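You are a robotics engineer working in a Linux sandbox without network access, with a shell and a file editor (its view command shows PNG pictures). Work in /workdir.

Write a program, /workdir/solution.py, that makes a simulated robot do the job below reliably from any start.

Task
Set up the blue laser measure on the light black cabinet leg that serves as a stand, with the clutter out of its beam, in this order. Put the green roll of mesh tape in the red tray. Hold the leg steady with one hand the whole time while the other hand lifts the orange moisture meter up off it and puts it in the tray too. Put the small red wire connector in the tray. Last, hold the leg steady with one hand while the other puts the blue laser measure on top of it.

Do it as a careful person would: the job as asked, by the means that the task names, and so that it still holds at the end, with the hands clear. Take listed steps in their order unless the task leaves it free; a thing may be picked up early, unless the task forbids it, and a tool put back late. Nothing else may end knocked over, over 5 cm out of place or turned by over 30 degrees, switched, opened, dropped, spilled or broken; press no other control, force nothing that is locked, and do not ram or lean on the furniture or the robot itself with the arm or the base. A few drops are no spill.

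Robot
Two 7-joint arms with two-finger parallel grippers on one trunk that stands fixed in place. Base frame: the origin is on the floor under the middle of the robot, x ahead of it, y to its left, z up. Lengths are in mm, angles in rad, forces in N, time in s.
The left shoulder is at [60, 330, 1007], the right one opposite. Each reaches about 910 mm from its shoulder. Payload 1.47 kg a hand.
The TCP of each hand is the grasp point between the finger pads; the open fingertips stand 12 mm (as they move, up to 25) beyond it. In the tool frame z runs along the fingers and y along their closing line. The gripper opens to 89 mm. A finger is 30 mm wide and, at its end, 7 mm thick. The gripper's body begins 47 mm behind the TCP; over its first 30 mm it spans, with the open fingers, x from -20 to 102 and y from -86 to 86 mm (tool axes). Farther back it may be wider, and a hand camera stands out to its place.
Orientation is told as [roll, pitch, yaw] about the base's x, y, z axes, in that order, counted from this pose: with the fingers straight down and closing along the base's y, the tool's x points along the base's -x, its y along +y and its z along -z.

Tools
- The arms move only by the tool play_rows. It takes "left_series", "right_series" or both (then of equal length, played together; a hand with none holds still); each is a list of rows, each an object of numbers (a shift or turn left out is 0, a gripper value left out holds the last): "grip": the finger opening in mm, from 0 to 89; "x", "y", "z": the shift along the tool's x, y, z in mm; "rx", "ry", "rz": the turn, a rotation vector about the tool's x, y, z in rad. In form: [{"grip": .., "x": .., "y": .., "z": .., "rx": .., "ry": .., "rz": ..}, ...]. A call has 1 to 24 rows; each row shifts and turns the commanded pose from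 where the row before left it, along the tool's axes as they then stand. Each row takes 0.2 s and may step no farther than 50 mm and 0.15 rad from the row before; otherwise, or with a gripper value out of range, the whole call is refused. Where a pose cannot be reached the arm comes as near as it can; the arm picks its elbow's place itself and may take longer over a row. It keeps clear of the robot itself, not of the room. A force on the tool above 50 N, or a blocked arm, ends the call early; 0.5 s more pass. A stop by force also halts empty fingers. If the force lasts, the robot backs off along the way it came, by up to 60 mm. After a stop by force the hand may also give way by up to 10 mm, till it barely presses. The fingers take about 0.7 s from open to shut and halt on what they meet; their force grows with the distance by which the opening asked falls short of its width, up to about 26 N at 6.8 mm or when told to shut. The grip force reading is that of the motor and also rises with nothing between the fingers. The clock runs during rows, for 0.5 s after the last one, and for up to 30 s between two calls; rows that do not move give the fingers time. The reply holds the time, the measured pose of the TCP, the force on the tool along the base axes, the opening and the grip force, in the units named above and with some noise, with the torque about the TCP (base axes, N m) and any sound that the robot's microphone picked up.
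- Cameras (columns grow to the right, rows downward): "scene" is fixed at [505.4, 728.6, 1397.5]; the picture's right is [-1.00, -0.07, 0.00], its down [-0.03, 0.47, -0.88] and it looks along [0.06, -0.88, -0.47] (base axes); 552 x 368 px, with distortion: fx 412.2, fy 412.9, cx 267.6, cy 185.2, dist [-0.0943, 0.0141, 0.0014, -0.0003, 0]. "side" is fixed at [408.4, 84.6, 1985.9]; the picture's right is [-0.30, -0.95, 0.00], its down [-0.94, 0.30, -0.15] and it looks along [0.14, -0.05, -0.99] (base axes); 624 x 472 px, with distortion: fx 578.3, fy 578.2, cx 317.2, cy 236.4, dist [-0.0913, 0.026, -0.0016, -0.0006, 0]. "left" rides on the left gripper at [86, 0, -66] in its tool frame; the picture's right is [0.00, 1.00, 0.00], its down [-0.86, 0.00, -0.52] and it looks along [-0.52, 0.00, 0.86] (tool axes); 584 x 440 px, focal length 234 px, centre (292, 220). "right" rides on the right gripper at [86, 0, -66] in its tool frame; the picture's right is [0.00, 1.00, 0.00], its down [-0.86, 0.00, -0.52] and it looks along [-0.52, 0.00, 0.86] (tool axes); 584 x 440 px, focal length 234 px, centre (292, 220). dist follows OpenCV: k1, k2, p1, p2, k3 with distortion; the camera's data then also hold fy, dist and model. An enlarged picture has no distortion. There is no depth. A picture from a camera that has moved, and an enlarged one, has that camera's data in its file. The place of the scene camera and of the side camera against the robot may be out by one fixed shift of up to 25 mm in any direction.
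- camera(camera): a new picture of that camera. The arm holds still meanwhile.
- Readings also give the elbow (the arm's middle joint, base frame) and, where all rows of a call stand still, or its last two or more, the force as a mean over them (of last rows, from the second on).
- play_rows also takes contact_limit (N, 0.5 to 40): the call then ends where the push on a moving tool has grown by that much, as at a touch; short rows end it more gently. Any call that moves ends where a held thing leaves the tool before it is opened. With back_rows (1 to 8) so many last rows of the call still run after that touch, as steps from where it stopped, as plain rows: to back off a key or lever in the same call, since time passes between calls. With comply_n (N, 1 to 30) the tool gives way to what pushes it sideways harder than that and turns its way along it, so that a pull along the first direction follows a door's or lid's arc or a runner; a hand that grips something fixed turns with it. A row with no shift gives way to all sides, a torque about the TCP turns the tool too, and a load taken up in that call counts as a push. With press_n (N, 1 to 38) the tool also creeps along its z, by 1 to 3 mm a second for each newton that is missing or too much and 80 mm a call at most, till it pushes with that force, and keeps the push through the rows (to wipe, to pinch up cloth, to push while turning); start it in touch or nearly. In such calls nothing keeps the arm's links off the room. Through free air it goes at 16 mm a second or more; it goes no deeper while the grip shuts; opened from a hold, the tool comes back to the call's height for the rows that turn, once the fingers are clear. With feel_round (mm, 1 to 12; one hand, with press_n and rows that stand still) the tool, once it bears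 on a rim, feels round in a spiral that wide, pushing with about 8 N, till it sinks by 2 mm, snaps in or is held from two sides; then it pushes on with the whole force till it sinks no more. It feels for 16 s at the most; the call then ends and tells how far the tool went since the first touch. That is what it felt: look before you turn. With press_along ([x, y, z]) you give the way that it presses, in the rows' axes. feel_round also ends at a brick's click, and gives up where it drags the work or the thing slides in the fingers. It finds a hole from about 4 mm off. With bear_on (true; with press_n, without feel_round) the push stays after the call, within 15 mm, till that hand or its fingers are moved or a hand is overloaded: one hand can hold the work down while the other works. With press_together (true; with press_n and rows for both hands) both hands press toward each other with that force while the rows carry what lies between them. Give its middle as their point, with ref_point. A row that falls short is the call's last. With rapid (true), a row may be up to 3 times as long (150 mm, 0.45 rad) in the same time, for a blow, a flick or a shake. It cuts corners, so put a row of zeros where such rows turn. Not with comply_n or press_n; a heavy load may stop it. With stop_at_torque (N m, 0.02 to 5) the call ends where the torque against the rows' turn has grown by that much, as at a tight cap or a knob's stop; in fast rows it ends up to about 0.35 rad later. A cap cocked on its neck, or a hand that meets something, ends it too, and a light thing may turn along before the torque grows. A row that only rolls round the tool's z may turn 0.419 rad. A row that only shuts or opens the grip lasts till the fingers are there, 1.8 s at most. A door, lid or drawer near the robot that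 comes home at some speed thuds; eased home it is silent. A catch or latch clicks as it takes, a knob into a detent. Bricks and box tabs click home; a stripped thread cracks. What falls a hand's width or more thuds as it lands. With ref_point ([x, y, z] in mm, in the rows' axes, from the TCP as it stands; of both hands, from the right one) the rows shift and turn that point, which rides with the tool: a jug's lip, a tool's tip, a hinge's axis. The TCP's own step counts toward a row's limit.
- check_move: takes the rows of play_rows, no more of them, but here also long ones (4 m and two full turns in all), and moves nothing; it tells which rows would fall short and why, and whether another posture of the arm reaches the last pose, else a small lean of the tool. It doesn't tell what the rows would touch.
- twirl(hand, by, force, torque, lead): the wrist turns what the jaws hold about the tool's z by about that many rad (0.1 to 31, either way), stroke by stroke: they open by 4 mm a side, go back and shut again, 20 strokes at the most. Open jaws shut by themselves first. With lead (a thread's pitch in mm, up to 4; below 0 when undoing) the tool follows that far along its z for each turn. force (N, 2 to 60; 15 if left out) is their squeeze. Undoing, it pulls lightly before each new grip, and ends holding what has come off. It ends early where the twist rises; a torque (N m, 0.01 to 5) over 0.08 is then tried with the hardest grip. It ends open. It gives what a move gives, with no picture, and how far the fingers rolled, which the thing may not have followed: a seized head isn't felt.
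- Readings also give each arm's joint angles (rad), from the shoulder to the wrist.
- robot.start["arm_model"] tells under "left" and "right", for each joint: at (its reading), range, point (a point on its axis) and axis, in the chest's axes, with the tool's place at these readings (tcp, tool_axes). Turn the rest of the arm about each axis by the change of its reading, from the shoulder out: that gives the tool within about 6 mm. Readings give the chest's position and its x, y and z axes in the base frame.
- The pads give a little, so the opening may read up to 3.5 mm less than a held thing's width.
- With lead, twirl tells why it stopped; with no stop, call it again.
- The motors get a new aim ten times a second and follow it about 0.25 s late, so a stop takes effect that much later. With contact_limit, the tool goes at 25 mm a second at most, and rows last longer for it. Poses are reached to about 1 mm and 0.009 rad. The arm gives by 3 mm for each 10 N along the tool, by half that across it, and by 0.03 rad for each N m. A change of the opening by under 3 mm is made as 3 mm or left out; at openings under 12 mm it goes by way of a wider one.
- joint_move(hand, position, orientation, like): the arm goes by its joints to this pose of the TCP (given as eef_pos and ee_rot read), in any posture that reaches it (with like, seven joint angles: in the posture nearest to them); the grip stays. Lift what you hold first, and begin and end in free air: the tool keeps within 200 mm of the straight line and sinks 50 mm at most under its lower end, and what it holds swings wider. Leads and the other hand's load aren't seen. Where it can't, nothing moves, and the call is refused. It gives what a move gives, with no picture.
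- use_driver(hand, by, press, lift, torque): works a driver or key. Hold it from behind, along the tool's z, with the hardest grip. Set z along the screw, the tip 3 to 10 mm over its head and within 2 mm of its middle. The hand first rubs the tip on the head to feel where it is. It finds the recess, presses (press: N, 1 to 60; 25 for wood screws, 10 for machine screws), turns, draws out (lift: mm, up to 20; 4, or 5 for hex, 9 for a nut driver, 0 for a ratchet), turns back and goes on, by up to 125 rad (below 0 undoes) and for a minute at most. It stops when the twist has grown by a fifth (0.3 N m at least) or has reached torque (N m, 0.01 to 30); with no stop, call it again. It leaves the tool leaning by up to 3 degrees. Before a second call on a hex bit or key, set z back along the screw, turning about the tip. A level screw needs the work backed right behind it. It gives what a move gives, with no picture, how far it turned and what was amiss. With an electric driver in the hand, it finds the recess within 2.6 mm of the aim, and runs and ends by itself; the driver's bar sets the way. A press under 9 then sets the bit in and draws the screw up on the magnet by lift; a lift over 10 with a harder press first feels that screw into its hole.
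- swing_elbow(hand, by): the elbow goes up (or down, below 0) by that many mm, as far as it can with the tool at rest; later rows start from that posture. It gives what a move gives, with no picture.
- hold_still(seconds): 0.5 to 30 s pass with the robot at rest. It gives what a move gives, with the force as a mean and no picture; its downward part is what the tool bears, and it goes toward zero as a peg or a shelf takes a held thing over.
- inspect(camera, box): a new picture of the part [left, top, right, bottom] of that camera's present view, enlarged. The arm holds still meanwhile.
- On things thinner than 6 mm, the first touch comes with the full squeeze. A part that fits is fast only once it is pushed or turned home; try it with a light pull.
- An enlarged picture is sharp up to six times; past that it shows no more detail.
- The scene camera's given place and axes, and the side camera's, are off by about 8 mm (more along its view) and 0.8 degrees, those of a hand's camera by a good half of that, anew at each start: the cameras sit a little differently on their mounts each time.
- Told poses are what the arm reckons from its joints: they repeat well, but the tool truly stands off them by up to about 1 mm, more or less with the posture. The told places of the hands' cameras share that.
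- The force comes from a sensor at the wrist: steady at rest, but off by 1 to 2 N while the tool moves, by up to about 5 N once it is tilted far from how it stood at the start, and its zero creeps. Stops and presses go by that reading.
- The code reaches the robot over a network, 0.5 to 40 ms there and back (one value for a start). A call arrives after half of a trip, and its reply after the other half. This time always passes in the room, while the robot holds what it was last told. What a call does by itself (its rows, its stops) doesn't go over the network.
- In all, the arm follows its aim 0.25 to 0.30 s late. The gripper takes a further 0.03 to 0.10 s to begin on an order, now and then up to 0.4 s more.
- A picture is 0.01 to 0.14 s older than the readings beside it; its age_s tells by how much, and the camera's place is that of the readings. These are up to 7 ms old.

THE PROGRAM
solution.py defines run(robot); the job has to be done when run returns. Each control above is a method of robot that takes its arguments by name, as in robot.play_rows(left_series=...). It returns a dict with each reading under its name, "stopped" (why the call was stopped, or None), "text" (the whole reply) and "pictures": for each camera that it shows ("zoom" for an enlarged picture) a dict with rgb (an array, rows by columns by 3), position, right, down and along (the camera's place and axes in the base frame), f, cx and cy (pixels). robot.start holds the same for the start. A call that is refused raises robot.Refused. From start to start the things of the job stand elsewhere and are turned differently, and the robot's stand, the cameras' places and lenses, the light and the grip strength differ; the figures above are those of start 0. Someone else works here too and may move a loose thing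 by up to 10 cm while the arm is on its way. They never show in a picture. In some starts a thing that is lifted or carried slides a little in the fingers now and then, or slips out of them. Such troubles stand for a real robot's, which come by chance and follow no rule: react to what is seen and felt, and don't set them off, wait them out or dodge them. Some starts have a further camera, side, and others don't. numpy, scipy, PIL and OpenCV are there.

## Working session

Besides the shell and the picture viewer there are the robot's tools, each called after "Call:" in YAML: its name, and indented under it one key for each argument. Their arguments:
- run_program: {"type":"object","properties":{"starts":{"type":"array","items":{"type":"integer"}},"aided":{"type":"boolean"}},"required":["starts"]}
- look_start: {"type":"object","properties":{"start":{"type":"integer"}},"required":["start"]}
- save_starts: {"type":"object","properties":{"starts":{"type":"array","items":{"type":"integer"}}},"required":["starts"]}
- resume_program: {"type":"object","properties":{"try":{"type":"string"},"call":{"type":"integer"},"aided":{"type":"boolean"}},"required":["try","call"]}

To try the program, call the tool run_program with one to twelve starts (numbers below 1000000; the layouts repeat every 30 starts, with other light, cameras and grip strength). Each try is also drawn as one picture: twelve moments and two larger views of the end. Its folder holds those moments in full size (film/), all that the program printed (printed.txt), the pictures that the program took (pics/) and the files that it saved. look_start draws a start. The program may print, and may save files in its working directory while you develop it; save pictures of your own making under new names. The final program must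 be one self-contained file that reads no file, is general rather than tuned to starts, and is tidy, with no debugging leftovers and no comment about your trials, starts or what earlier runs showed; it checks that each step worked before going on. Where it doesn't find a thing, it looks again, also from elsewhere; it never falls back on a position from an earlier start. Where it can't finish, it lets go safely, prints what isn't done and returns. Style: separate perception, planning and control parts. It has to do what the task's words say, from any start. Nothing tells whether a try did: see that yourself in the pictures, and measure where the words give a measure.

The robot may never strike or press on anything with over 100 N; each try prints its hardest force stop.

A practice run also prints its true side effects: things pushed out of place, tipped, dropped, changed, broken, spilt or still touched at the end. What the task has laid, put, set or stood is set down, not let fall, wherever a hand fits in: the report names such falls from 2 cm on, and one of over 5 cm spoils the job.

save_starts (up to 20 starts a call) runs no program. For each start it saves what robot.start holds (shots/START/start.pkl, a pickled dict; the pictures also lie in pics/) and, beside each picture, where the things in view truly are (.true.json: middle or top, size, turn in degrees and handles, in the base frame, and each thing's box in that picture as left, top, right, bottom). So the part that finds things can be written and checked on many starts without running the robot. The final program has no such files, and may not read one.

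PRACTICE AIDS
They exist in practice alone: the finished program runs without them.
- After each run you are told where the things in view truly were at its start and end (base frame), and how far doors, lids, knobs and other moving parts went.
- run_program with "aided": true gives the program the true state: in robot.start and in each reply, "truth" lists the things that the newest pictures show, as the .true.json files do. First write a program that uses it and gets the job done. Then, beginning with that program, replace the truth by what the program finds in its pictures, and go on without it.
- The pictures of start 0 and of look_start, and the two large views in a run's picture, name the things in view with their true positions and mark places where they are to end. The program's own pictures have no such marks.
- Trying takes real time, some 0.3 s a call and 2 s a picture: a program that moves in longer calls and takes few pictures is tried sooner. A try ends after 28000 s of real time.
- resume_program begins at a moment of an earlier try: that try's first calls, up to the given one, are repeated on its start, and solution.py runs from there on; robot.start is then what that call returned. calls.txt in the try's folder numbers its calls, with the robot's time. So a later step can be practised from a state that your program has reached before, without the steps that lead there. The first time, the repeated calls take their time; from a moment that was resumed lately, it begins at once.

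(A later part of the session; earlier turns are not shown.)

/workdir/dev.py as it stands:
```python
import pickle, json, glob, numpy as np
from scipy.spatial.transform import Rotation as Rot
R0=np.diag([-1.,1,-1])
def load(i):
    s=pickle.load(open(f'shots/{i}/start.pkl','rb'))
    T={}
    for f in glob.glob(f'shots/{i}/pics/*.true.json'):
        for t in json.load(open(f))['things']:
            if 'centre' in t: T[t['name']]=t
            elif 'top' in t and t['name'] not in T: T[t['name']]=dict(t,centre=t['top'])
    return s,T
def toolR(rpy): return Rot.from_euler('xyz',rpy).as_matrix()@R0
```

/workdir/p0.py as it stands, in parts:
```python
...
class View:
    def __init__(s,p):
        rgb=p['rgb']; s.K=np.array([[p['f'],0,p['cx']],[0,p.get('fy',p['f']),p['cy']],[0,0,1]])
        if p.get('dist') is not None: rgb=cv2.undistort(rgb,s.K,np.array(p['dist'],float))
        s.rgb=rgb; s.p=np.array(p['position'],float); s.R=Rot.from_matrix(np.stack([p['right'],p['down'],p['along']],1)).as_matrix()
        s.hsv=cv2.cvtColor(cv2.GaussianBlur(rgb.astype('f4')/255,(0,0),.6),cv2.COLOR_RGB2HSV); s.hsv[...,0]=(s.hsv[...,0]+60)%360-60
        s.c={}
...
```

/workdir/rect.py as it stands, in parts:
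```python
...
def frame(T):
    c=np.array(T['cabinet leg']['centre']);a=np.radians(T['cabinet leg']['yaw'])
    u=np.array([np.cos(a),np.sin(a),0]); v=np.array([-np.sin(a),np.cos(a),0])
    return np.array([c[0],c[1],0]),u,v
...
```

View /workdir/v/a.png

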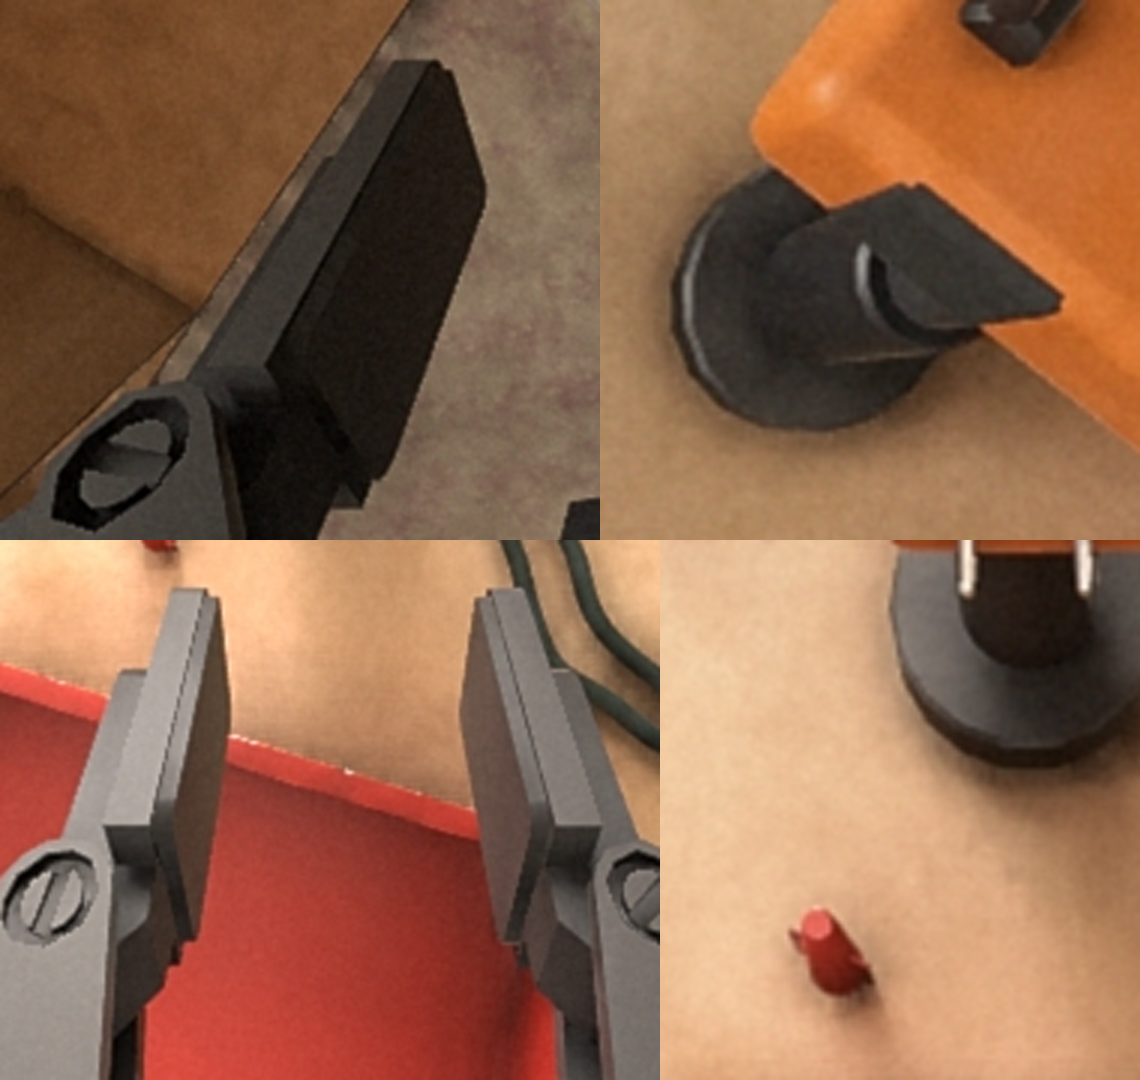

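```bash
mkdir -p /workdir/src; cd /workdir; cat > src/a_geometry.py <<'EOF'
"""Clear a bench into the tray and set the laser measure on the cabinet leg.

The file has five parts: geometry, perception, planning, control and the task.
Lengths are in mm and angles in rad; a pose is a 4 x 4 matrix in the base frame.
"""
import itertools

import cv2
import numpy as np
from scipy.spatial.transform import Rotation

# ======================================================================================
# Geometry: poses, and the shapes of the hand and of the things
# ======================================================================================

HANDS = ("left", "right")
UP = np.array([0.0, 0.0, 1.0])
BENCH_TOP = 890.0


def other(hand):
    return HANDS[hand == "left"]


def pose_of(position=(0, 0, 0), rotation=None):
    pose = np.eye(4)
    pose[:3, 3] = position
    if rotation is not None:
        pose[:3, :3] = rotation
    return pose


def turn(x=0.0, y=0.0, z=0.0):
    """The pose that turns by this rotation vector."""
    return pose_of(rotation=cv2.Rodrigues(np.array([x, y, z], float))[0])


def shift(x=0.0, y=0.0, z=0.0):
    return pose_of((x, y, z))


def nudge(step):
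    return shift(*step[:3]) @ turn(*step[3:])


def invert(pose):
    return np.linalg.inv(pose)


def carry(pose, points):
    """Points given in the frame of a pose (or of a stack of poses), in the outer frame."""
    return points @ np.swapaxes(pose[..., :3, :3], -1, -2) + pose[..., None, :3, 3]


def heading(vector):
    return np.arctan2(vector[..., 1], vector[..., 0])


def wrap(angle):
    return (angle + np.pi) % (2 * np.pi) - np.pi


def length(vectors):
    return np.sqrt(np.sum(np.square(vectors), axis=-1))


def apart(a, b):
    """Distance and angle between two poses."""
    cosine = (np.sum(a[..., :3, :3] * b[..., :3, :3], axis=(-1, -2)) - 1) / 2
    return length(a[..., :3, 3] - b[..., :3, 3]), np.arccos(np.clip(cosine, -1, 1))


def between(a, b, step, angle_step):
    """Poses on the straight way from a to b, without a."""
    distance, angle = apart(a, b)
    count = int(max(1, np.ceil(distance / step), np.ceil(angle / angle_step)))
    spin = Rotation.from_matrix(a[:3, :3].T @ b[:3, :3]).as_rotvec()
    return [pose_of(a[:3, 3] + t * (b[:3, 3] - a[:3, 3]), (a @ turn(*(t * spin)))[:3, :3])
            for t in np.arange(1, count + 1) / count]


def aimed(position, azimuth, tilt=0.0, roll=0.0):
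    """A tool pose: fingers down, camera toward the azimuth, fingers swung that way by tilt."""
    return (shift(*position) @ turn(z=azimuth) @ turn(x=roll) @ turn(y=-tilt)
            @ np.diag([1.0, -1.0, -1.0, 1.0]))


def ring(radius, z, count=32):
    angle = np.arange(count) * 2 * np.pi / count
    return np.c_[radius * np.cos(angle), radius * np.sin(angle), np.full(count, z)]


def drum(radius, low, high):
    return np.vstack([ring(radius, low), ring(radius, high)])


def rounded_rectangle(long, wide, radius, z):
    quarter = np.radians([0, 30, 60, 90])
    corners = [np.c_[sx * (long / 2 - radius) + radius * np.cos(quarter + k * np.pi / 2),
                     sy * (wide / 2 - radius) + radius * np.sin(quarter + k * np.pi / 2),
                     np.full(4, z)]
               for k, (sx, sy) in enumerate([(1, 1), (-1, 1), (-1, -1), (1, -1)])]
    return np.vstack(corners)


def rounded_box(long, wide, high, radius):
    layers = []
    for angle, side in itertools.product(np.radians([0, 45, 88]), (-1, 1)):
        inset = 2 * radius * (1 - np.cos(angle))
        z = side * (high / 2 - radius + radius * np.sin(angle))
        layers.append(rounded_rectangle(long - inset, wide - inset, radius * np.cos(angle), z))
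    return np.vstack(layers)


def corners(xs, ys, zs):
    return np.array(list(itertools.product(xs, ys, zs)), float)
EOF
cat > src/b_perception.py <<'EOF'


# ======================================================================================
# Perception
# ======================================================================================

# Ranges of hue (degrees), saturation and value.
COLOURS = {
    "green": ((85, 0.16, 0.12), (175, 1, 1)),
    "red": ((-15, 0.48, 0.15), (13, 1, 1)),
    "orange": ((14, 0.58, 0.25), (30, 1, 1)),
    "blue": ((188, 0.17, 0.12), (240, 1, 1)),
    "wood": ((18, 0.12, 0.2), (50, 0.6, 1)),
}


class Shot:
    """One picture, without distortion, and the place that its camera is told to have."""

    def __init__(self, camera, picture, mounts, gap=None):
        self.camera, self.mounts, self.gap = camera, mounts, gap
        self.lens = np.array([[picture["f"], 0, picture["cx"]],
                              [0, picture.get("fy", picture["f"]), picture["cy"]], [0, 0, 1]])
        rgb = np.ascontiguousarray(picture["rgb"])
        if picture.get("dist") is not None:
            rgb = cv2.undistort(rgb, self.lens, np.array(picture["dist"], float))
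        self.rgb = cv2.GaussianBlur(rgb.astype(np.float32) / 255, (0, 0), 0.6)
        self.hsv = cv2.cvtColor(self.rgb, cv2.COLOR_RGB2HSV)
        self.hsv[..., 0] = (self.hsv[..., 0] + 60) % 360 - 60
        self.size = np.array(rgb.shape[1::-1])
        axes = np.column_stack([picture["right"], picture["down"], picture["along"]])
        self.told = pose_of(picture["position"], Rotation.from_matrix(axes).as_matrix())
        self.masks = {}

    @property
    def pose(self):
        return self.told @ nudge(self.mounts[self.camera])

    @property
    def tool(self):
        return self.told @ invert(HAND_CAMERA)

    def mask(self, colour):
        if colour not in self.masks:
            saturation, value = self.hsv[..., 1], self.hsv[..., 2]
            if colour == "grey":
                found = (saturation < 0.22) | (value < 0.16)
            elif colour == "black":
                found = ((saturation < 0.3) & (value < 0.5)) | (value < 0.16)
            else:
                low, high = (np.array(end, np.float32) for end in COLOURS[colour])
                found = cv2.inRange(self.hsv, low, high) > 0
            self.masks[colour] = found.astype(np.float32)
        return self.masks[colour]

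    def project(self, points):
        """Pixels and depths of points."""
        local = carry(invert(self.pose), points)
        depth = local[..., 2]
        return (local @ self.lens.T)[..., :2] / np.maximum(depth, 1e-3)[..., None], depth

    def on_level(self, pixels, height):
        """Where the rays through these pixels meet a level plane."""
        pose = self.pose
        rays = np.c_[pixels, np.ones(len(pixels))] @ invert(self.lens).T @ pose[:3, :3].T
        return pose[:3, 3] + rays * (height - pose[2, 3]) / np.minimum(rays[:, 2:], -1e-3)

    def shows(self, pixels, border=2):
        return np.all((pixels >= border) & (pixels < self.size - 1 - border), axis=-1)

    def silhouette(self, parts, pose, grow=0):
        image = np.zeros(self.size[::-1], np.uint8)
        for part in parts:
            pixels, depth = self.project(carry(pose, part))
            if (depth > 8).sum() > 2:
                hull = cv2.convexHull(np.round(pixels[depth > 8] * 8).astype(np.int32))
                cv2.fillConvexPoly(image, hull, 1, shift=3)
        if grow:
            change = cv2.dilate if grow > 0 else cv2.erode
            image = change(image, np.ones((2 * abs(grow) + 1,) * 2, np.uint8))
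        return image

    def behind_fingers(self):
        if "fingers" not in self.masks:
            parts = finger_parts(self.gap) if self.camera in HANDS else []
            self.masks["fingers"] = self.silhouette(parts, self.tool, grow=6).astype(np.float32)
        return self.masks["fingers"]


def sample(image, pixels):
    """The image between its pixels, at an array of (column, row)."""
    grid = pixels.reshape(-1, pixels.shape[-2], 2).astype(np.float32)
    values = cv2.remap(image, grid, None, cv2.INTER_LINEAR, borderMode=cv2.BORDER_REPLICATE)
    return values.reshape(pixels.shape[:-1] + image.shape[2:])


def outline(shot, parts, pose):
    """Points of a shape that lie on its outline in a picture, with the outward normals there."""
    points, normals = [np.zeros((0, 3))], [np.zeros((0, 2))]
    for part in parts:
        pixels, depth = shot.project(carry(pose, part))
        if depth.min() < 15:
            continue
        start = cv2.convexHull(pixels.astype(np.float32), returnPoints=False)[:, 0]
        end = np.roll(start, -1)
        sides = pixels[end] - pixels[start]
        spans = np.maximum(length(sides), 1e-6)
        marks = np.r_[0, np.cumsum(spans)]
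        at = np.linspace(0, marks[-1], int(np.clip(marks[-1] / 3, 24, 200)), endpoint=False)
        side = np.searchsorted(marks, at, "right") - 1
        share = ((at - marks[side]) / spans[side])[:, None]
        points.append(part[start[side]] * (1 - share) + part[end[side]] * share)
        normals.append(sides[side, ::-1] * [1, -1] / spans[side, None])
    points, normals = np.vstack(points), np.vstack(normals)
    if len(points) and len(parts) > 1:
        beside = shot.project(carry(pose, points))[0] + 2 * normals
        free = sample(shot.silhouette(parts, pose).astype(np.float32), beside) < 0.5
        points, normals = points[free], normals[free]
    return points, normals


def find_edges(shot, colour, pixels, normals, reach):
    """How far along each normal the colour ends, to a fraction of a pixel; nan if it doesn't."""
    steps = np.arange(-reach - 5, reach + 5.1, 0.5)
    lines = pixels[:, None] + steps[:, None] * normals[:, None]
    total = np.cumsum(sample(shot.mask(colour), lines), axis=1)
    fall = (2 * total[:, 6:-6] - total[:, :-12] - total[:, 12:]) / 6
    best = np.argmax(fall - 0.35 * np.abs(steps[6:-6]) / reach, axis=1)
    rows = np.arange(len(pixels))
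    rgb = sample(shot.rgb, lines)
    contrast = length(rgb[:, 2:] - rgb[:, :-2])
    window = best[:, None] + 6 + np.arange(-3, 6)
    strength = contrast[rows[:, None], np.minimum(window - 1, contrast.shape[1] - 1)]
    weights = (strength / (strength.max(axis=1, keepdims=True) + 1e-6)) ** 4 + 1e-9
    offsets = np.sum(weights * (steps[0] + 0.5 * window), axis=1) / weights.sum(axis=1)
    return np.where(fall[rows, best] > 0.5, offsets, np.nan)


class Sighting:
    """A shape's pose, as it is being fitted to its outline in some pictures.

    play tells how far the pose may move along and about the given axes.
    """

    def __init__(self, shape, pose, shots, play, axes=np.eye(3)):
        self.shape, self.pose, self.shots = shape, pose, shots
        self.play, self.axes = np.array(play, float), axes
        self.moved = np.zeros(6)
        self.support = self.in_view = 0.0

    def move(self, step):
        self.moved += step
        self.pose = pose_of(self.pose[:3, 3] + self.axes @ step[:3],
                            (turn(*(self.axes @ step[3:])) @ self.pose)[:3, :3])

    def measure(self, shot, reach):
        """Edge offsets, their slopes by own pose and by camera mount, and the share in view."""
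        points, normals = outline(shot, self.shape.parts, self.pose)
        points = carry(self.pose, points)
        pixels, _ = shot.project(points)
        seen = shot.shows(pixels)
        if seen.any() and self.shape.colour != "grey":
            seen &= sample(shot.behind_fingers(), pixels) < 0.5
        if not seen.any():
            return np.zeros(0), np.zeros((0, 6)), np.zeros((0, 6)), 0.0
        points, normals, pixels = points[seen], normals[seen], pixels[seen]
        offsets = find_edges(shot, self.shape.colour, pixels, normals, reach)
        camera = shot.pose
        local = carry(invert(camera), points)
        scaled = normals * shot.lens.diagonal()[:2]
        slope = np.c_[scaled, -np.sum(scaled * local[:, :2], axis=1) / local[:, 2]] / local[:, 2:]
        pull = slope @ camera[:3, :3].T
        by_pose = np.c_[pull @ self.axes, np.cross(points - self.pose[:3, 3], pull) @ self.axes]
        return offsets, by_pose, -np.c_[slope, np.cross(local, slope)], seen.mean()


def adjust(sightings, reaches=(12, 12, 8, 5, 3, 3), cameras=()):
    """Move the sightings, and the mounts of the named cameras, till outlines lie on edges."""
    mounts = sightings[0].shots[0].mounts
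    play = np.concatenate([s.play for s in sightings] + [mount_play(c) for c in cameras])
    for reach in reaches:
        moved = np.concatenate([s.moved for s in sightings] + [mounts[c] for c in cameras])
        normal, rhs = np.diag(play ** -2.0), -moved * play ** -2.0
        for index, sighting in enumerate(sightings):
            fits, shares = [], []
            for shot in sighting.shots:
                offsets, by_pose, by_mount, share = sighting.measure(shot, reach)
                fits.append(np.abs(offsets) < 1.6)
                shares.append(share)
                good = np.isfinite(offsets)
                slopes = np.zeros((good.sum(), len(play)))
                slopes[:, 6 * index:6 * index + 6] = by_pose[good]
                if shot.camera in cameras:
                    column = 6 * (len(sightings) + cameras.index(shot.camera))
                    slopes[:, column:column + 6] = by_mount[good]
                weights = 0.3 / (1 + (offsets[good] / (0.3 * reach)) ** 2) ** 2
                normal += slopes.T @ (slopes * weights[:, None])
                rhs += slopes.T @ (weights * offsets[good])
            fits = np.concatenate(fits)
            sighting.support = fits.mean() if len(fits) else 0.0
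            sighting.in_view = max(shares)
        steps = np.linalg.solve(normal, rhs).reshape(-1, 6)
        for sighting, step in zip(sightings, steps):
            sighting.move(step)
        for camera, step in zip(cameras, steps[len(sightings):]):
            mounts[camera] = mounts[camera] + step


def mount_play(camera):
    return np.repeat((4.0, 0.008) if camera in HANDS else (18.0, 0.015), 3)
EOF
cat > m1.py <<'EOF'
exec(open('src/a_geometry.py').read()); exec(open('src/b_perception.py').read())
from dev import load
import pickle
np.set_printoptions(precision=2,suppress=True,linewidth=200)
from types import SimpleNamespace as NS
from scipy.optimize import least_squares
a=np.arcsin(0.517)
HAND_CAMERA=pose_of((86.3,0,-66),np.column_stack([[0,1,0],[-np.cos(a),0,-np.sin(a)],[-np.sin(a),0,np.cos(a)]]))
def tipz(g): return np.interp(g,[0,25,38,50,60,75,89],[24,25,24.7,23.3,21.5,17.3,12])
def finger_parts(g):
    t=tipz(g); o=[]
    for s in(-1,1):
        o+=[corners((-15,15),(s*g/2,s*(g/2+7)),(t-41,t)),corners((-9,9),(s*g/2,s*(g/2+13)),(t-45,t-9)),corners((-15,15),(s*(g/2+2),s*(g/2+22)),(t-60,t-41))]
    return o
def shapes(D):
    return {'mesh tape':NS(colour='green',parts=[drum(D[0],-25,25)]),
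     'punch list tray':NS(colour='red',parts=[np.vstack([rounded_rectangle(D[1],D[2],D[3],30),rounded_rectangle(D[1],D[2],D[3],26),rounded_rectangle(D[4],D[5],D[6],-30)])]),
     'moisture meter':NS(colour='orange',parts=[rounded_box(D[7],D[8],28,D[9])]),
     'laser measure':NS(colour='blue',parts=[rounded_box(D[10],D[11],30,D[12])]),
     'cabinet leg':NS(colour='black',parts=[drum(D[13],-50,-50+D[14]),drum(D[15],-45,-50+D[16]),drum(D[17],0,50)]),
     'wire connector':NS(colour='red',parts=[np.vstack([ring(D[18],-13,16),ring(D[19],13,16)])])}
def tpose(t,n): return shift(*t['centre'])@turn(z=np.radians(t['yaw']))@shift(-7.5 if 'meter' in n else 0)
def shots_of(i,mounts):
    L=pickle.load(open(f'runs/005_start{i}/log.pkl','rb'))
    return [Shot(c,p,mounts,b[c+'_finger_gap']) for n,k,b,r in L for c,p in r.get('pictures',{}).items()]
def draw(shot,items,z=2):
    im=cv2.resize((shot.rgb[:,:,::-1]*255).astype('u1'),None,fx=z,fy=z,interpolation=cv2.INTER_CUBIC)
    for parts,pose in items:
        P,N=outline(shot,parts,pose)
        for p in shot.project(carry(pose,P))[0]:
            if shot.shows(p): cv2.circle(im,tuple(np.round(p*z+(z-1)/2).astype(int)),1,(255,255,0),-1)
    return im
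D=np.array([70,260,180,14,250,170,12,130,55,6,125,55,6,38,10,19,58,15,8,5.])
if __name__=='__main__':
    data=[]
    for i in (0,2,3,9,12):
        s,T=load(i); m={h:np.zeros(6) for h in HANDS}; sh=shots_of(i,m)
        data.append((i,T,m,{n:Sighting(S,tpose(T[n],n),sh,[5,5,.01,1e-5,1e-5,.05 if n in('punch list tray','moisture meter','laser measure') else 1e-5]) for n,S in shapes(D).items()}))
    for rnd in range(6):
        for i,T,m,S in data:
            for n,s in shapes(D).items(): S[n].shape=s
            adjust(list(S.values()),(8,5,3,3) if rnd==0 else (3,3),HANDS)
        H=np.eye(len(D))*1;g=np.zeros(len(D))
        for i,T,m,S in data:
            for n,s in S.items():
                for sh in s.shots:
                    P,N=outline(sh,s.shape.parts,s.pose)
                    if not len(P): continue
                    px=sh.project(carry(s.pose,P))[0]; ok=sh.shows(px)&(sample(sh.behind_fingers(),px)<.5)
                    if ok.sum()<5: continue
                    off=find_edges(sh,s.shape.colour,px[ok],N[ok],4); gd=np.isfinite(off); off=off[gd];px=px[ok][gd];N=N[ok][gd]
                    if not len(off): continue
                    V=[sh.project(carry(s.pose,p))[0] for p in s.shape.parts]
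                    sup=np.array([(v@N.T).max(0) for v in V]); k=np.argmin(abs(sup-(px*N).sum(1)),0); J=np.zeros((len(off),len(D)))
                    own={'mesh tape':[0],'punch list tray':range(1,7),'moisture meter':[7,8,9],'laser measure':[10,11,12],'cabinet leg':range(13,18),'wire connector':[18,19]}[n]
                    for j in own:
                        D2=D.copy();D2[j]+=.3; s2=np.array([(sh.project(carry(s.pose,p))[0]@N.T).max(0) for p in shapes(D2)[n].parts])
                        J[:,j]=(s2-sup)[k,np.arange(len(k))]/.3
                    w=1/(1+(off/1.)**2)**2; H+=J.T@(J*w[:,None]); g+=J.T@(w*off)
        D=D+np.linalg.solve(H,g); print(D)
    for i,T,m,S in data:
        print(i,*[m[h]*[1,1,1,57.3,57.3,57.3] for h in HANDS]); print('   ',*[(s.moved[:2],round(s.support,2)) for s in S.values()])
    pickle.dump((D,[(i,m,{n:s.pose for n,s in S.items()}) for i,T,m,S in data]),open('cal1.pkl','wb'))
    i,T,m,S=data[0]; sh=S['mesh tape'].shots
    ims=[draw(sh[k],[(s.shape.parts,s.pose) for s in S.values()]+[(finger_parts(sh[k].gap),sh[k].tool)]) for k in (1,13)]
    cv2.imwrite('v/a.png',np.vstack(ims))
EOF
time python m1.py
```

```text
[ 70.06 260.26 180.21  13.82 249.95 169.84  11.73 130.    54.98   6.19 124.79  54.69   6.15  37.86   9.81  18.84  58.2   14.99   8.     4.85]
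[ 70.12 260.41 180.37  13.87 249.81 169.66  11.55 129.91  54.88   6.26 124.68  54.59   6.39  37.72   9.76  18.65  58.48  14.88   8.     4.74]
[ 70.18 260.49 180.5   13.87 249.69 169.55  11.35 129.82  54.78   6.31 124.71  54.6    6.74  37.62   9.77  18.51  58.74  14.67   8.02   4.61]
[ 70.25 260.56 180.63  13.86 249.58 169.5   11.06 129.75  54.7    6.3  124.73  54.68   7.07  37.57   9.86  18.42  58.95  14.49   8.04   4.47]
[ 70.32 260.61 180.75  13.8  249.46 169.52  10.84 129.76  54.65   6.3  124.73  54.78   7.34  37.52   9.95  18.37  59.09  14.28   8.07   4.37]
[ 70.39 260.65 180.86  13.77 249.4  169.55  10.62 129.78  54.62   6.3  124.74  54.87   7.59  37.48  10.03  18.3   59.17  14.17   8.08   4.31]
0 [-1.6  -2.98  6.55  0.34  0.04 -0.33] [-1.89 -5.18  3.4   0.09  0.2  -0.15]
    (array([1.32, 4.35]), np.float64(0.46)) (array([0.17, 4.25]), np.float64(0.54)) (array([ 0.7 , -0.97]), np.float64(0.8)) (array([ 1.09, -2.65]), np.float64(0.48)) (array([ 0.6 , -0.63]), np.float64(0.39)) (array([ 0.5 , -1.11]), np.float64(0.89))
2 [ 6.42  1.72 -3.29 -0.2   0.2  -0.25] [ 1.61  4.66  4.9  -0.05  0.09 -0.22]
    (array([-3.83, -3.93]), np.float64(0.19)) (array([-0.21, -5.38]), np.float64(0.36)) (array([-0.64, -1.06]), np.float64(0.72)) (array([-0.36, -0.84]), np.float64(0.57)) (array([-0.17, -0.3 ]), np.float64(0.3)) (array([-0.7 , -0.89]), np.float64(0.82))
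3 [ 1.38  0.67  2.2  -0.04 -0.27  0.77] [-1.44  3.87 -0.71 -0.03  0.02 -0.32]
    (array([-1.51,  3.25]), np.float64(0.34)) (array([-3.33,  2.18]), np.float64(0.3)) (array([-0.44, -0.31]), np.float64(0.58)) (array([ 0.45, -1.08]), np.float64(0.6)) (array([-0.85,  0.3 ]), np.float64(0.29)) (array([-0.28,  0.2 ]), np.float64(0.66))
9 [-4.04  2.62 10.13 -0.   -0.37 -0.16] [-1.66 -4.65  0.8   0.18  0.18 -0.58]
    (array([2.  , 4.66]), np.float64(0.47)) (array([-0.46,  4.7 ]), np.float64(0.52)) (array([ 0.11, -0.68]), np.float64(0.62)) (array([ 0.41, -0.49]), np.float64(0.69)) (array([1.18, 0.28]), np.float64(0.29)) (array([ 0.51, -0.53]), np.float64(0.67))
12 [ 2.7  -2.3   0.21  0.52 -0.66 -0.08] [ 3.11  3.14  1.42  0.86 -0.26 -0.1 ]
    (array([3.85, 0.69]), np.float64(0.21)) (array([2.48, 2.15]), np.float64(0.49)) (array([-1.12,  1.04]), np.float64(0.25)) (array([1.72, 1.56]), np.float64(0.33)) (array([0.1, 2.2]), np.float64(0.32)) (array([0.43, 2.96]), np.float64(0.64))
real	0m15.224s
user	0m14.355s
sys	0m0.964s
```

View /workdir/v/a.png

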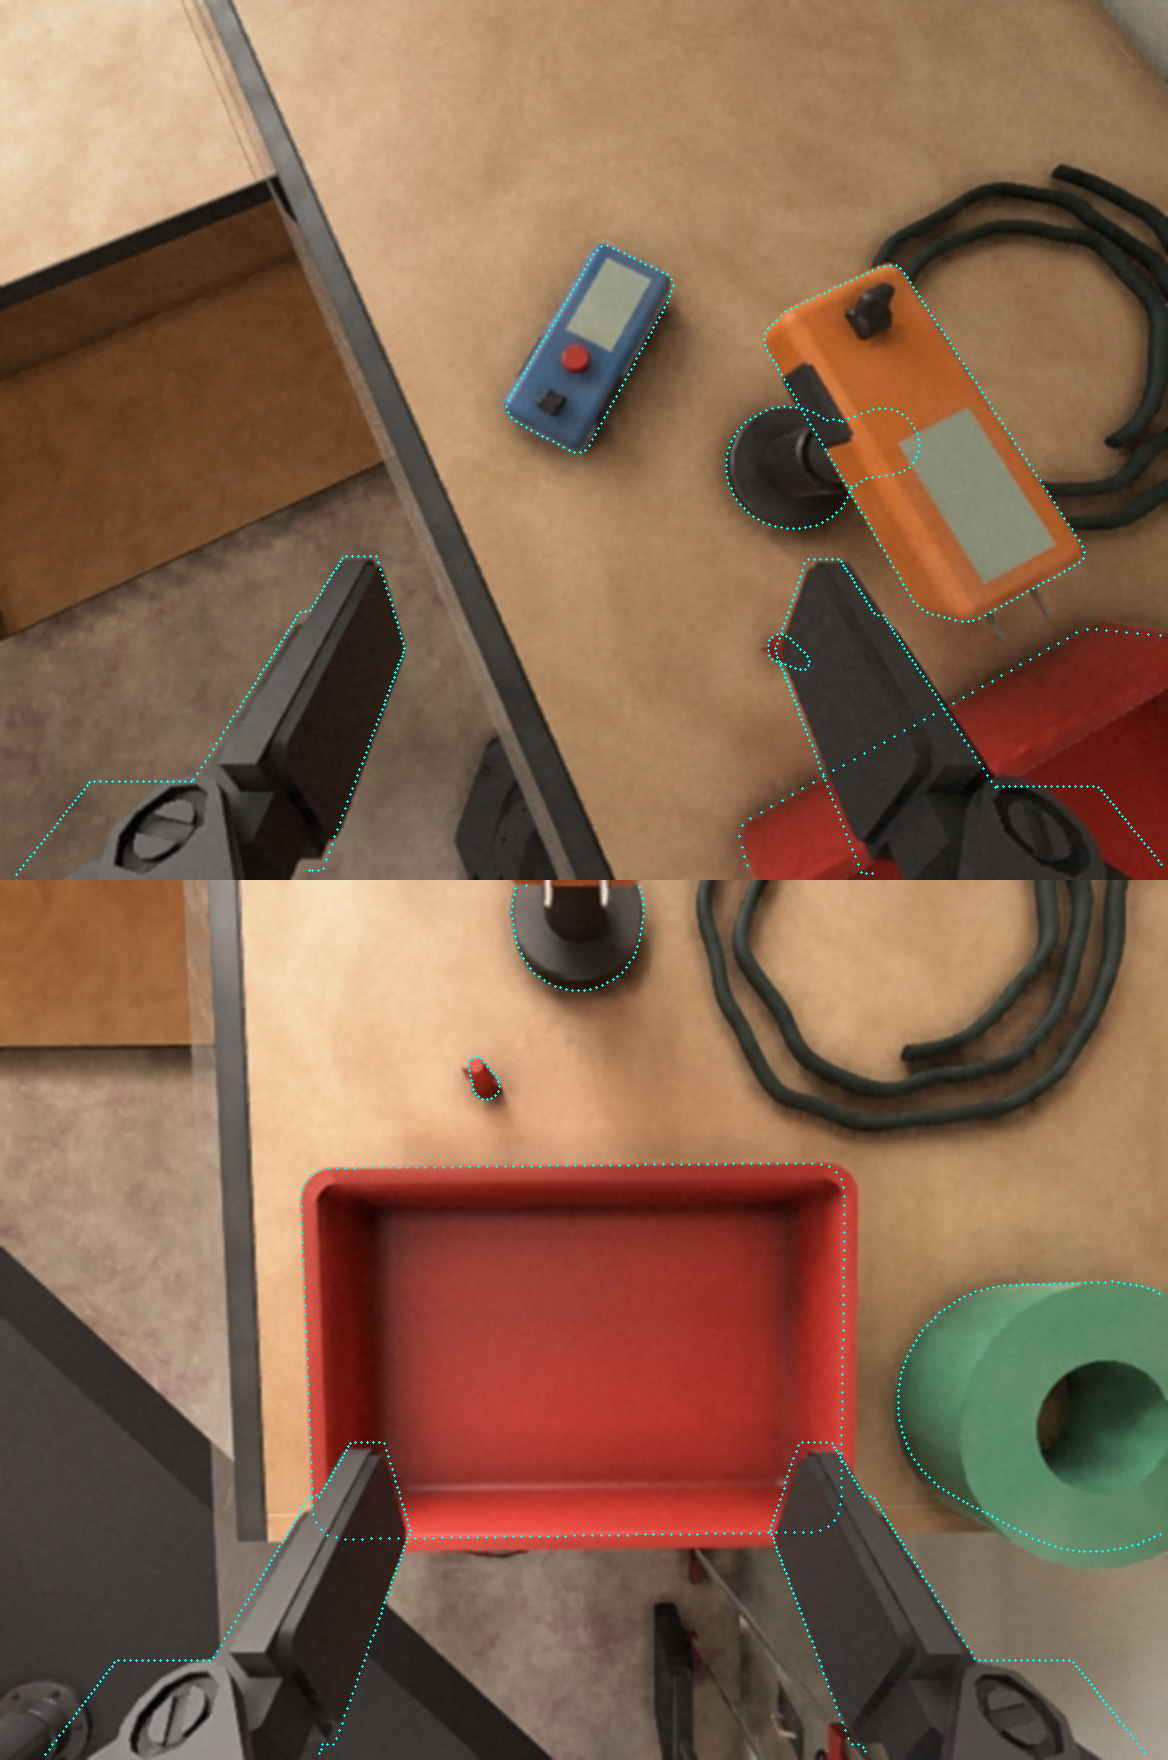

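```bash
cd /workdir; sed -i 's/^D=np.array(\[70,260,180,14,250,170,12/D=np.array([75,268,188,14,256,176,12/; s/for rnd in range(6)/for rnd in range(10)/; s/(8,5,3,3) if rnd==0 else (3,3)/(8,5,3,3) if rnd<3 else (3,3)/' m1.py; sed -i 's/(s.moved\[:2\],round(s.support,2))/f"{s.moved[:2]} {s.support:.2f}"/' m1.py; time python m1.py
```

```text
[ 74.94 268.05 188.01  14.76 255.69 175.9   11.24 129.86  54.92   6.12 124.79  54.68   6.25  37.81  10.02  18.79  58.26  14.94   7.96   4.88]
[ 74.91 268.02 188.01  15.13 255.46 175.71  10.68 129.89  54.86   6.33 124.65  54.57   6.63  37.64  10.01  18.6   58.42  14.62   7.99   4.69]
[ 74.88 267.99 187.99  15.26 255.17 175.6   10.17 129.88  54.82   6.43 124.45  54.5    6.86  37.53  10.09  18.46  58.65  14.38   8.02   4.54]
[ 74.87 267.96 187.96  15.3  254.82 175.54   9.75 129.86  54.79   6.47 124.4   54.47   7.02  37.47  10.18  18.39  58.81  14.21   8.03   4.45]
[ 74.86 267.93 187.94  15.31 254.48 175.51   9.43 129.84  54.77   6.49 124.4   54.47   7.17  37.43  10.25  18.34  58.96  14.1    8.04   4.39]
[ 74.85 267.9  187.93  15.3  254.1  175.49   9.11 129.82  54.76   6.49 124.42  54.49   7.31  37.39  10.32  18.3   59.02  14.06   8.05   4.35]
[ 74.85 267.88 187.91  15.3  253.72 175.48   8.87 129.81  54.74   6.49 124.48  54.53   7.45  37.37  10.37  18.27  59.13  14.06   8.05   4.33]
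[ 74.85 267.86 187.9   15.3  253.34 175.48   8.63 129.8   54.73   6.49 124.52  54.56   7.57  37.35  10.41  18.26  59.21  14.06   8.05   4.31]
[ 74.84 267.85 187.89  15.29 252.98 175.48   8.47 129.79  54.73   6.49 124.57  54.59   7.68  37.33  10.44  18.24  59.3   14.06   8.05   4.3 ]
[ 74.84 267.84 187.88  15.29 252.63 175.48   8.31 129.78  54.72   6.48 124.63  54.62   7.78  37.32  10.46  18.24  59.37  14.05   8.05   4.3 ]
0 [-1.94 -2.99  6.58  0.33  0.04 -0.34] [-1.57 -5.42  3.14  0.1   0.14 -0.22]
    [ 0.27 -0.09] 0.92 [ 0.25 -0.41] 0.93 [ 0.7  -0.66] 0.80 [ 1.34 -2.07] 0.50 [ 0.48 -0.34] 0.39 [ 0.52 -0.78] 0.89
2 [ 6.06  1.91 -3.33 -0.16  0.23 -0.28] [ 1.61  4.35  4.6  -0.06  0.05 -0.28]
    [-0.3   0.01] 0.89 [-0.21 -0.21] 0.89 [-0.65 -0.79] 0.72 [-0.28  0.1 ] 0.58 [-0.22  0.01] 0.31 [-0.53 -0.53] 0.83
3 [ 1.8   0.33  2.41 -0.02 -0.42  0.73] [-1.91  9.39 -1.43  0.35  0.13  0.05]
    [ 0.19 -0.16] 0.92 [-0.1  -0.48] 0.86 [ 0.02 -0.16] 0.67 [ 0.84 -0.55] 0.65 [-0.32  0.68] 0.31 [0.25 0.46] 0.78
9 [-4.12  2.55 10.   -0.05 -0.37 -0.11] [-1.48 -4.57  0.57  0.17  0.14 -0.59]
    [-0.02 -0.03] 0.89 [-0.55 -0.08] 0.92 [ 0.03 -0.72] 0.62 [ 0.33 -0.51] 0.71 [1.01 0.07] 0.28 [ 0.33 -0.54] 0.66
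12 [  2.04  -3.07 -10.07   0.04   0.42   0.  ] [ 3.15  0.08 -1.57 -0.02 -0.15  0.03]
    [-0.5   0.03] 0.88 [-0.75  0.86] 0.91 [-0.57  1.16] 0.84 [0.42 0.41] 0.64 [-0.07  0.33] 0.41 [-0.12  0.22] 0.80
real	0m25.439s
user	0m24.788s
sys	0m0.846s
```

View /workdir/v/a.png

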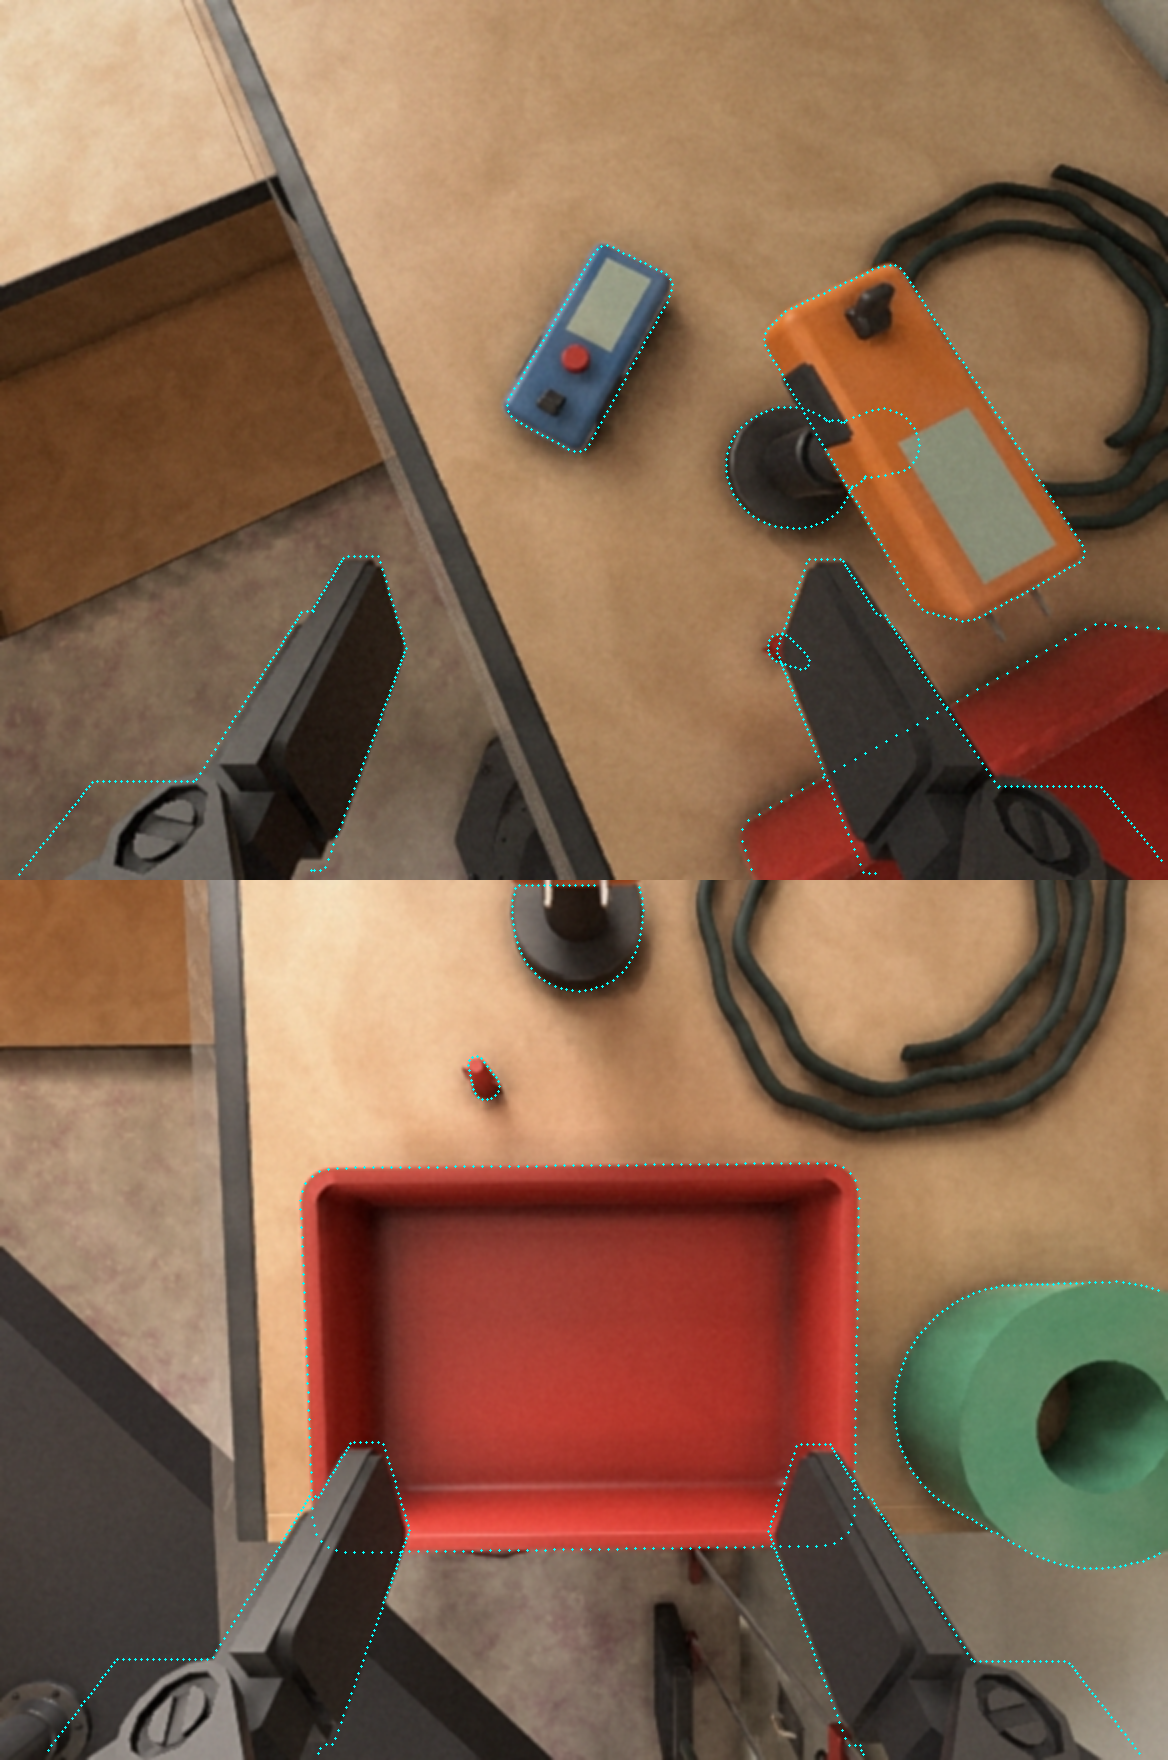

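```bash
cd /workdir; cat > m2.py <<'EOF'
from m1 import *
D,cal=pickle.load(open('cal1.pkl','rb'))
def rect(sh,pose,z,hx,hy,s=3,plane='xy'):
    U,V=np.meshgrid(np.arange(-hx,hx,1/s),np.arange(hy,-hy,-1/s))
    X=np.stack([U,V,U*0+z],-1) if plane=='xy' else np.stack([U,U*0+z,V],-1)
    px=sh.project(carry(pose,X.reshape(-1,3)))[0].reshape(U.shape+(2,))
    im=(np.clip(sample(sh.rgb,px),0,1)[:,:,::-1]**.7*255).astype('u1').copy()
    for a in range(-200,201,10):
        L=14 if a%50==0 else 6
        cv2.line(im,(int((a+hx)*s),int(hy*s)-L),(int((a+hx)*s),int(hy*s)+L),(255,255,0),1); cv2.line(im,(int(hx*s)-L,int((hy-a)*s)),(int(hx*s)+L,int((hy-a)*s)),(255,255,0),1)
    return im
i,m,P=cal[0]; sh=shots_of(i,m)
a=rect(sh[12],P['punch list tray'],30,145,100); b=rect(sh[9],P['mesh tape'],25,100,100)
c=rect(sh[0],P['laser measure'],15,75,45,5); d=rect(sh[2],P['moisture meter'],14,85,45,5)
e=cv2.resize((sh[4].rgb[20:190,0:170,::-1]*255).astype('u1'),(450,450),interpolation=cv2.INTER_CUBIC)
f=rect(sh[12],P['punch list tray'],-26,145,100)
rows=[np.hstack([a,b]),np.hstack([c,d]),np.hstack([f[:450],e])]; w=max(r.shape[1] for r in rows)
cv2.imwrite('v/a.png',np.vstack([np.pad(r,((0,0),(0,w-r.shape[1]),(0,0))) for r in rows]))
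EOF
python m2.py
```

```text
(no output)
```

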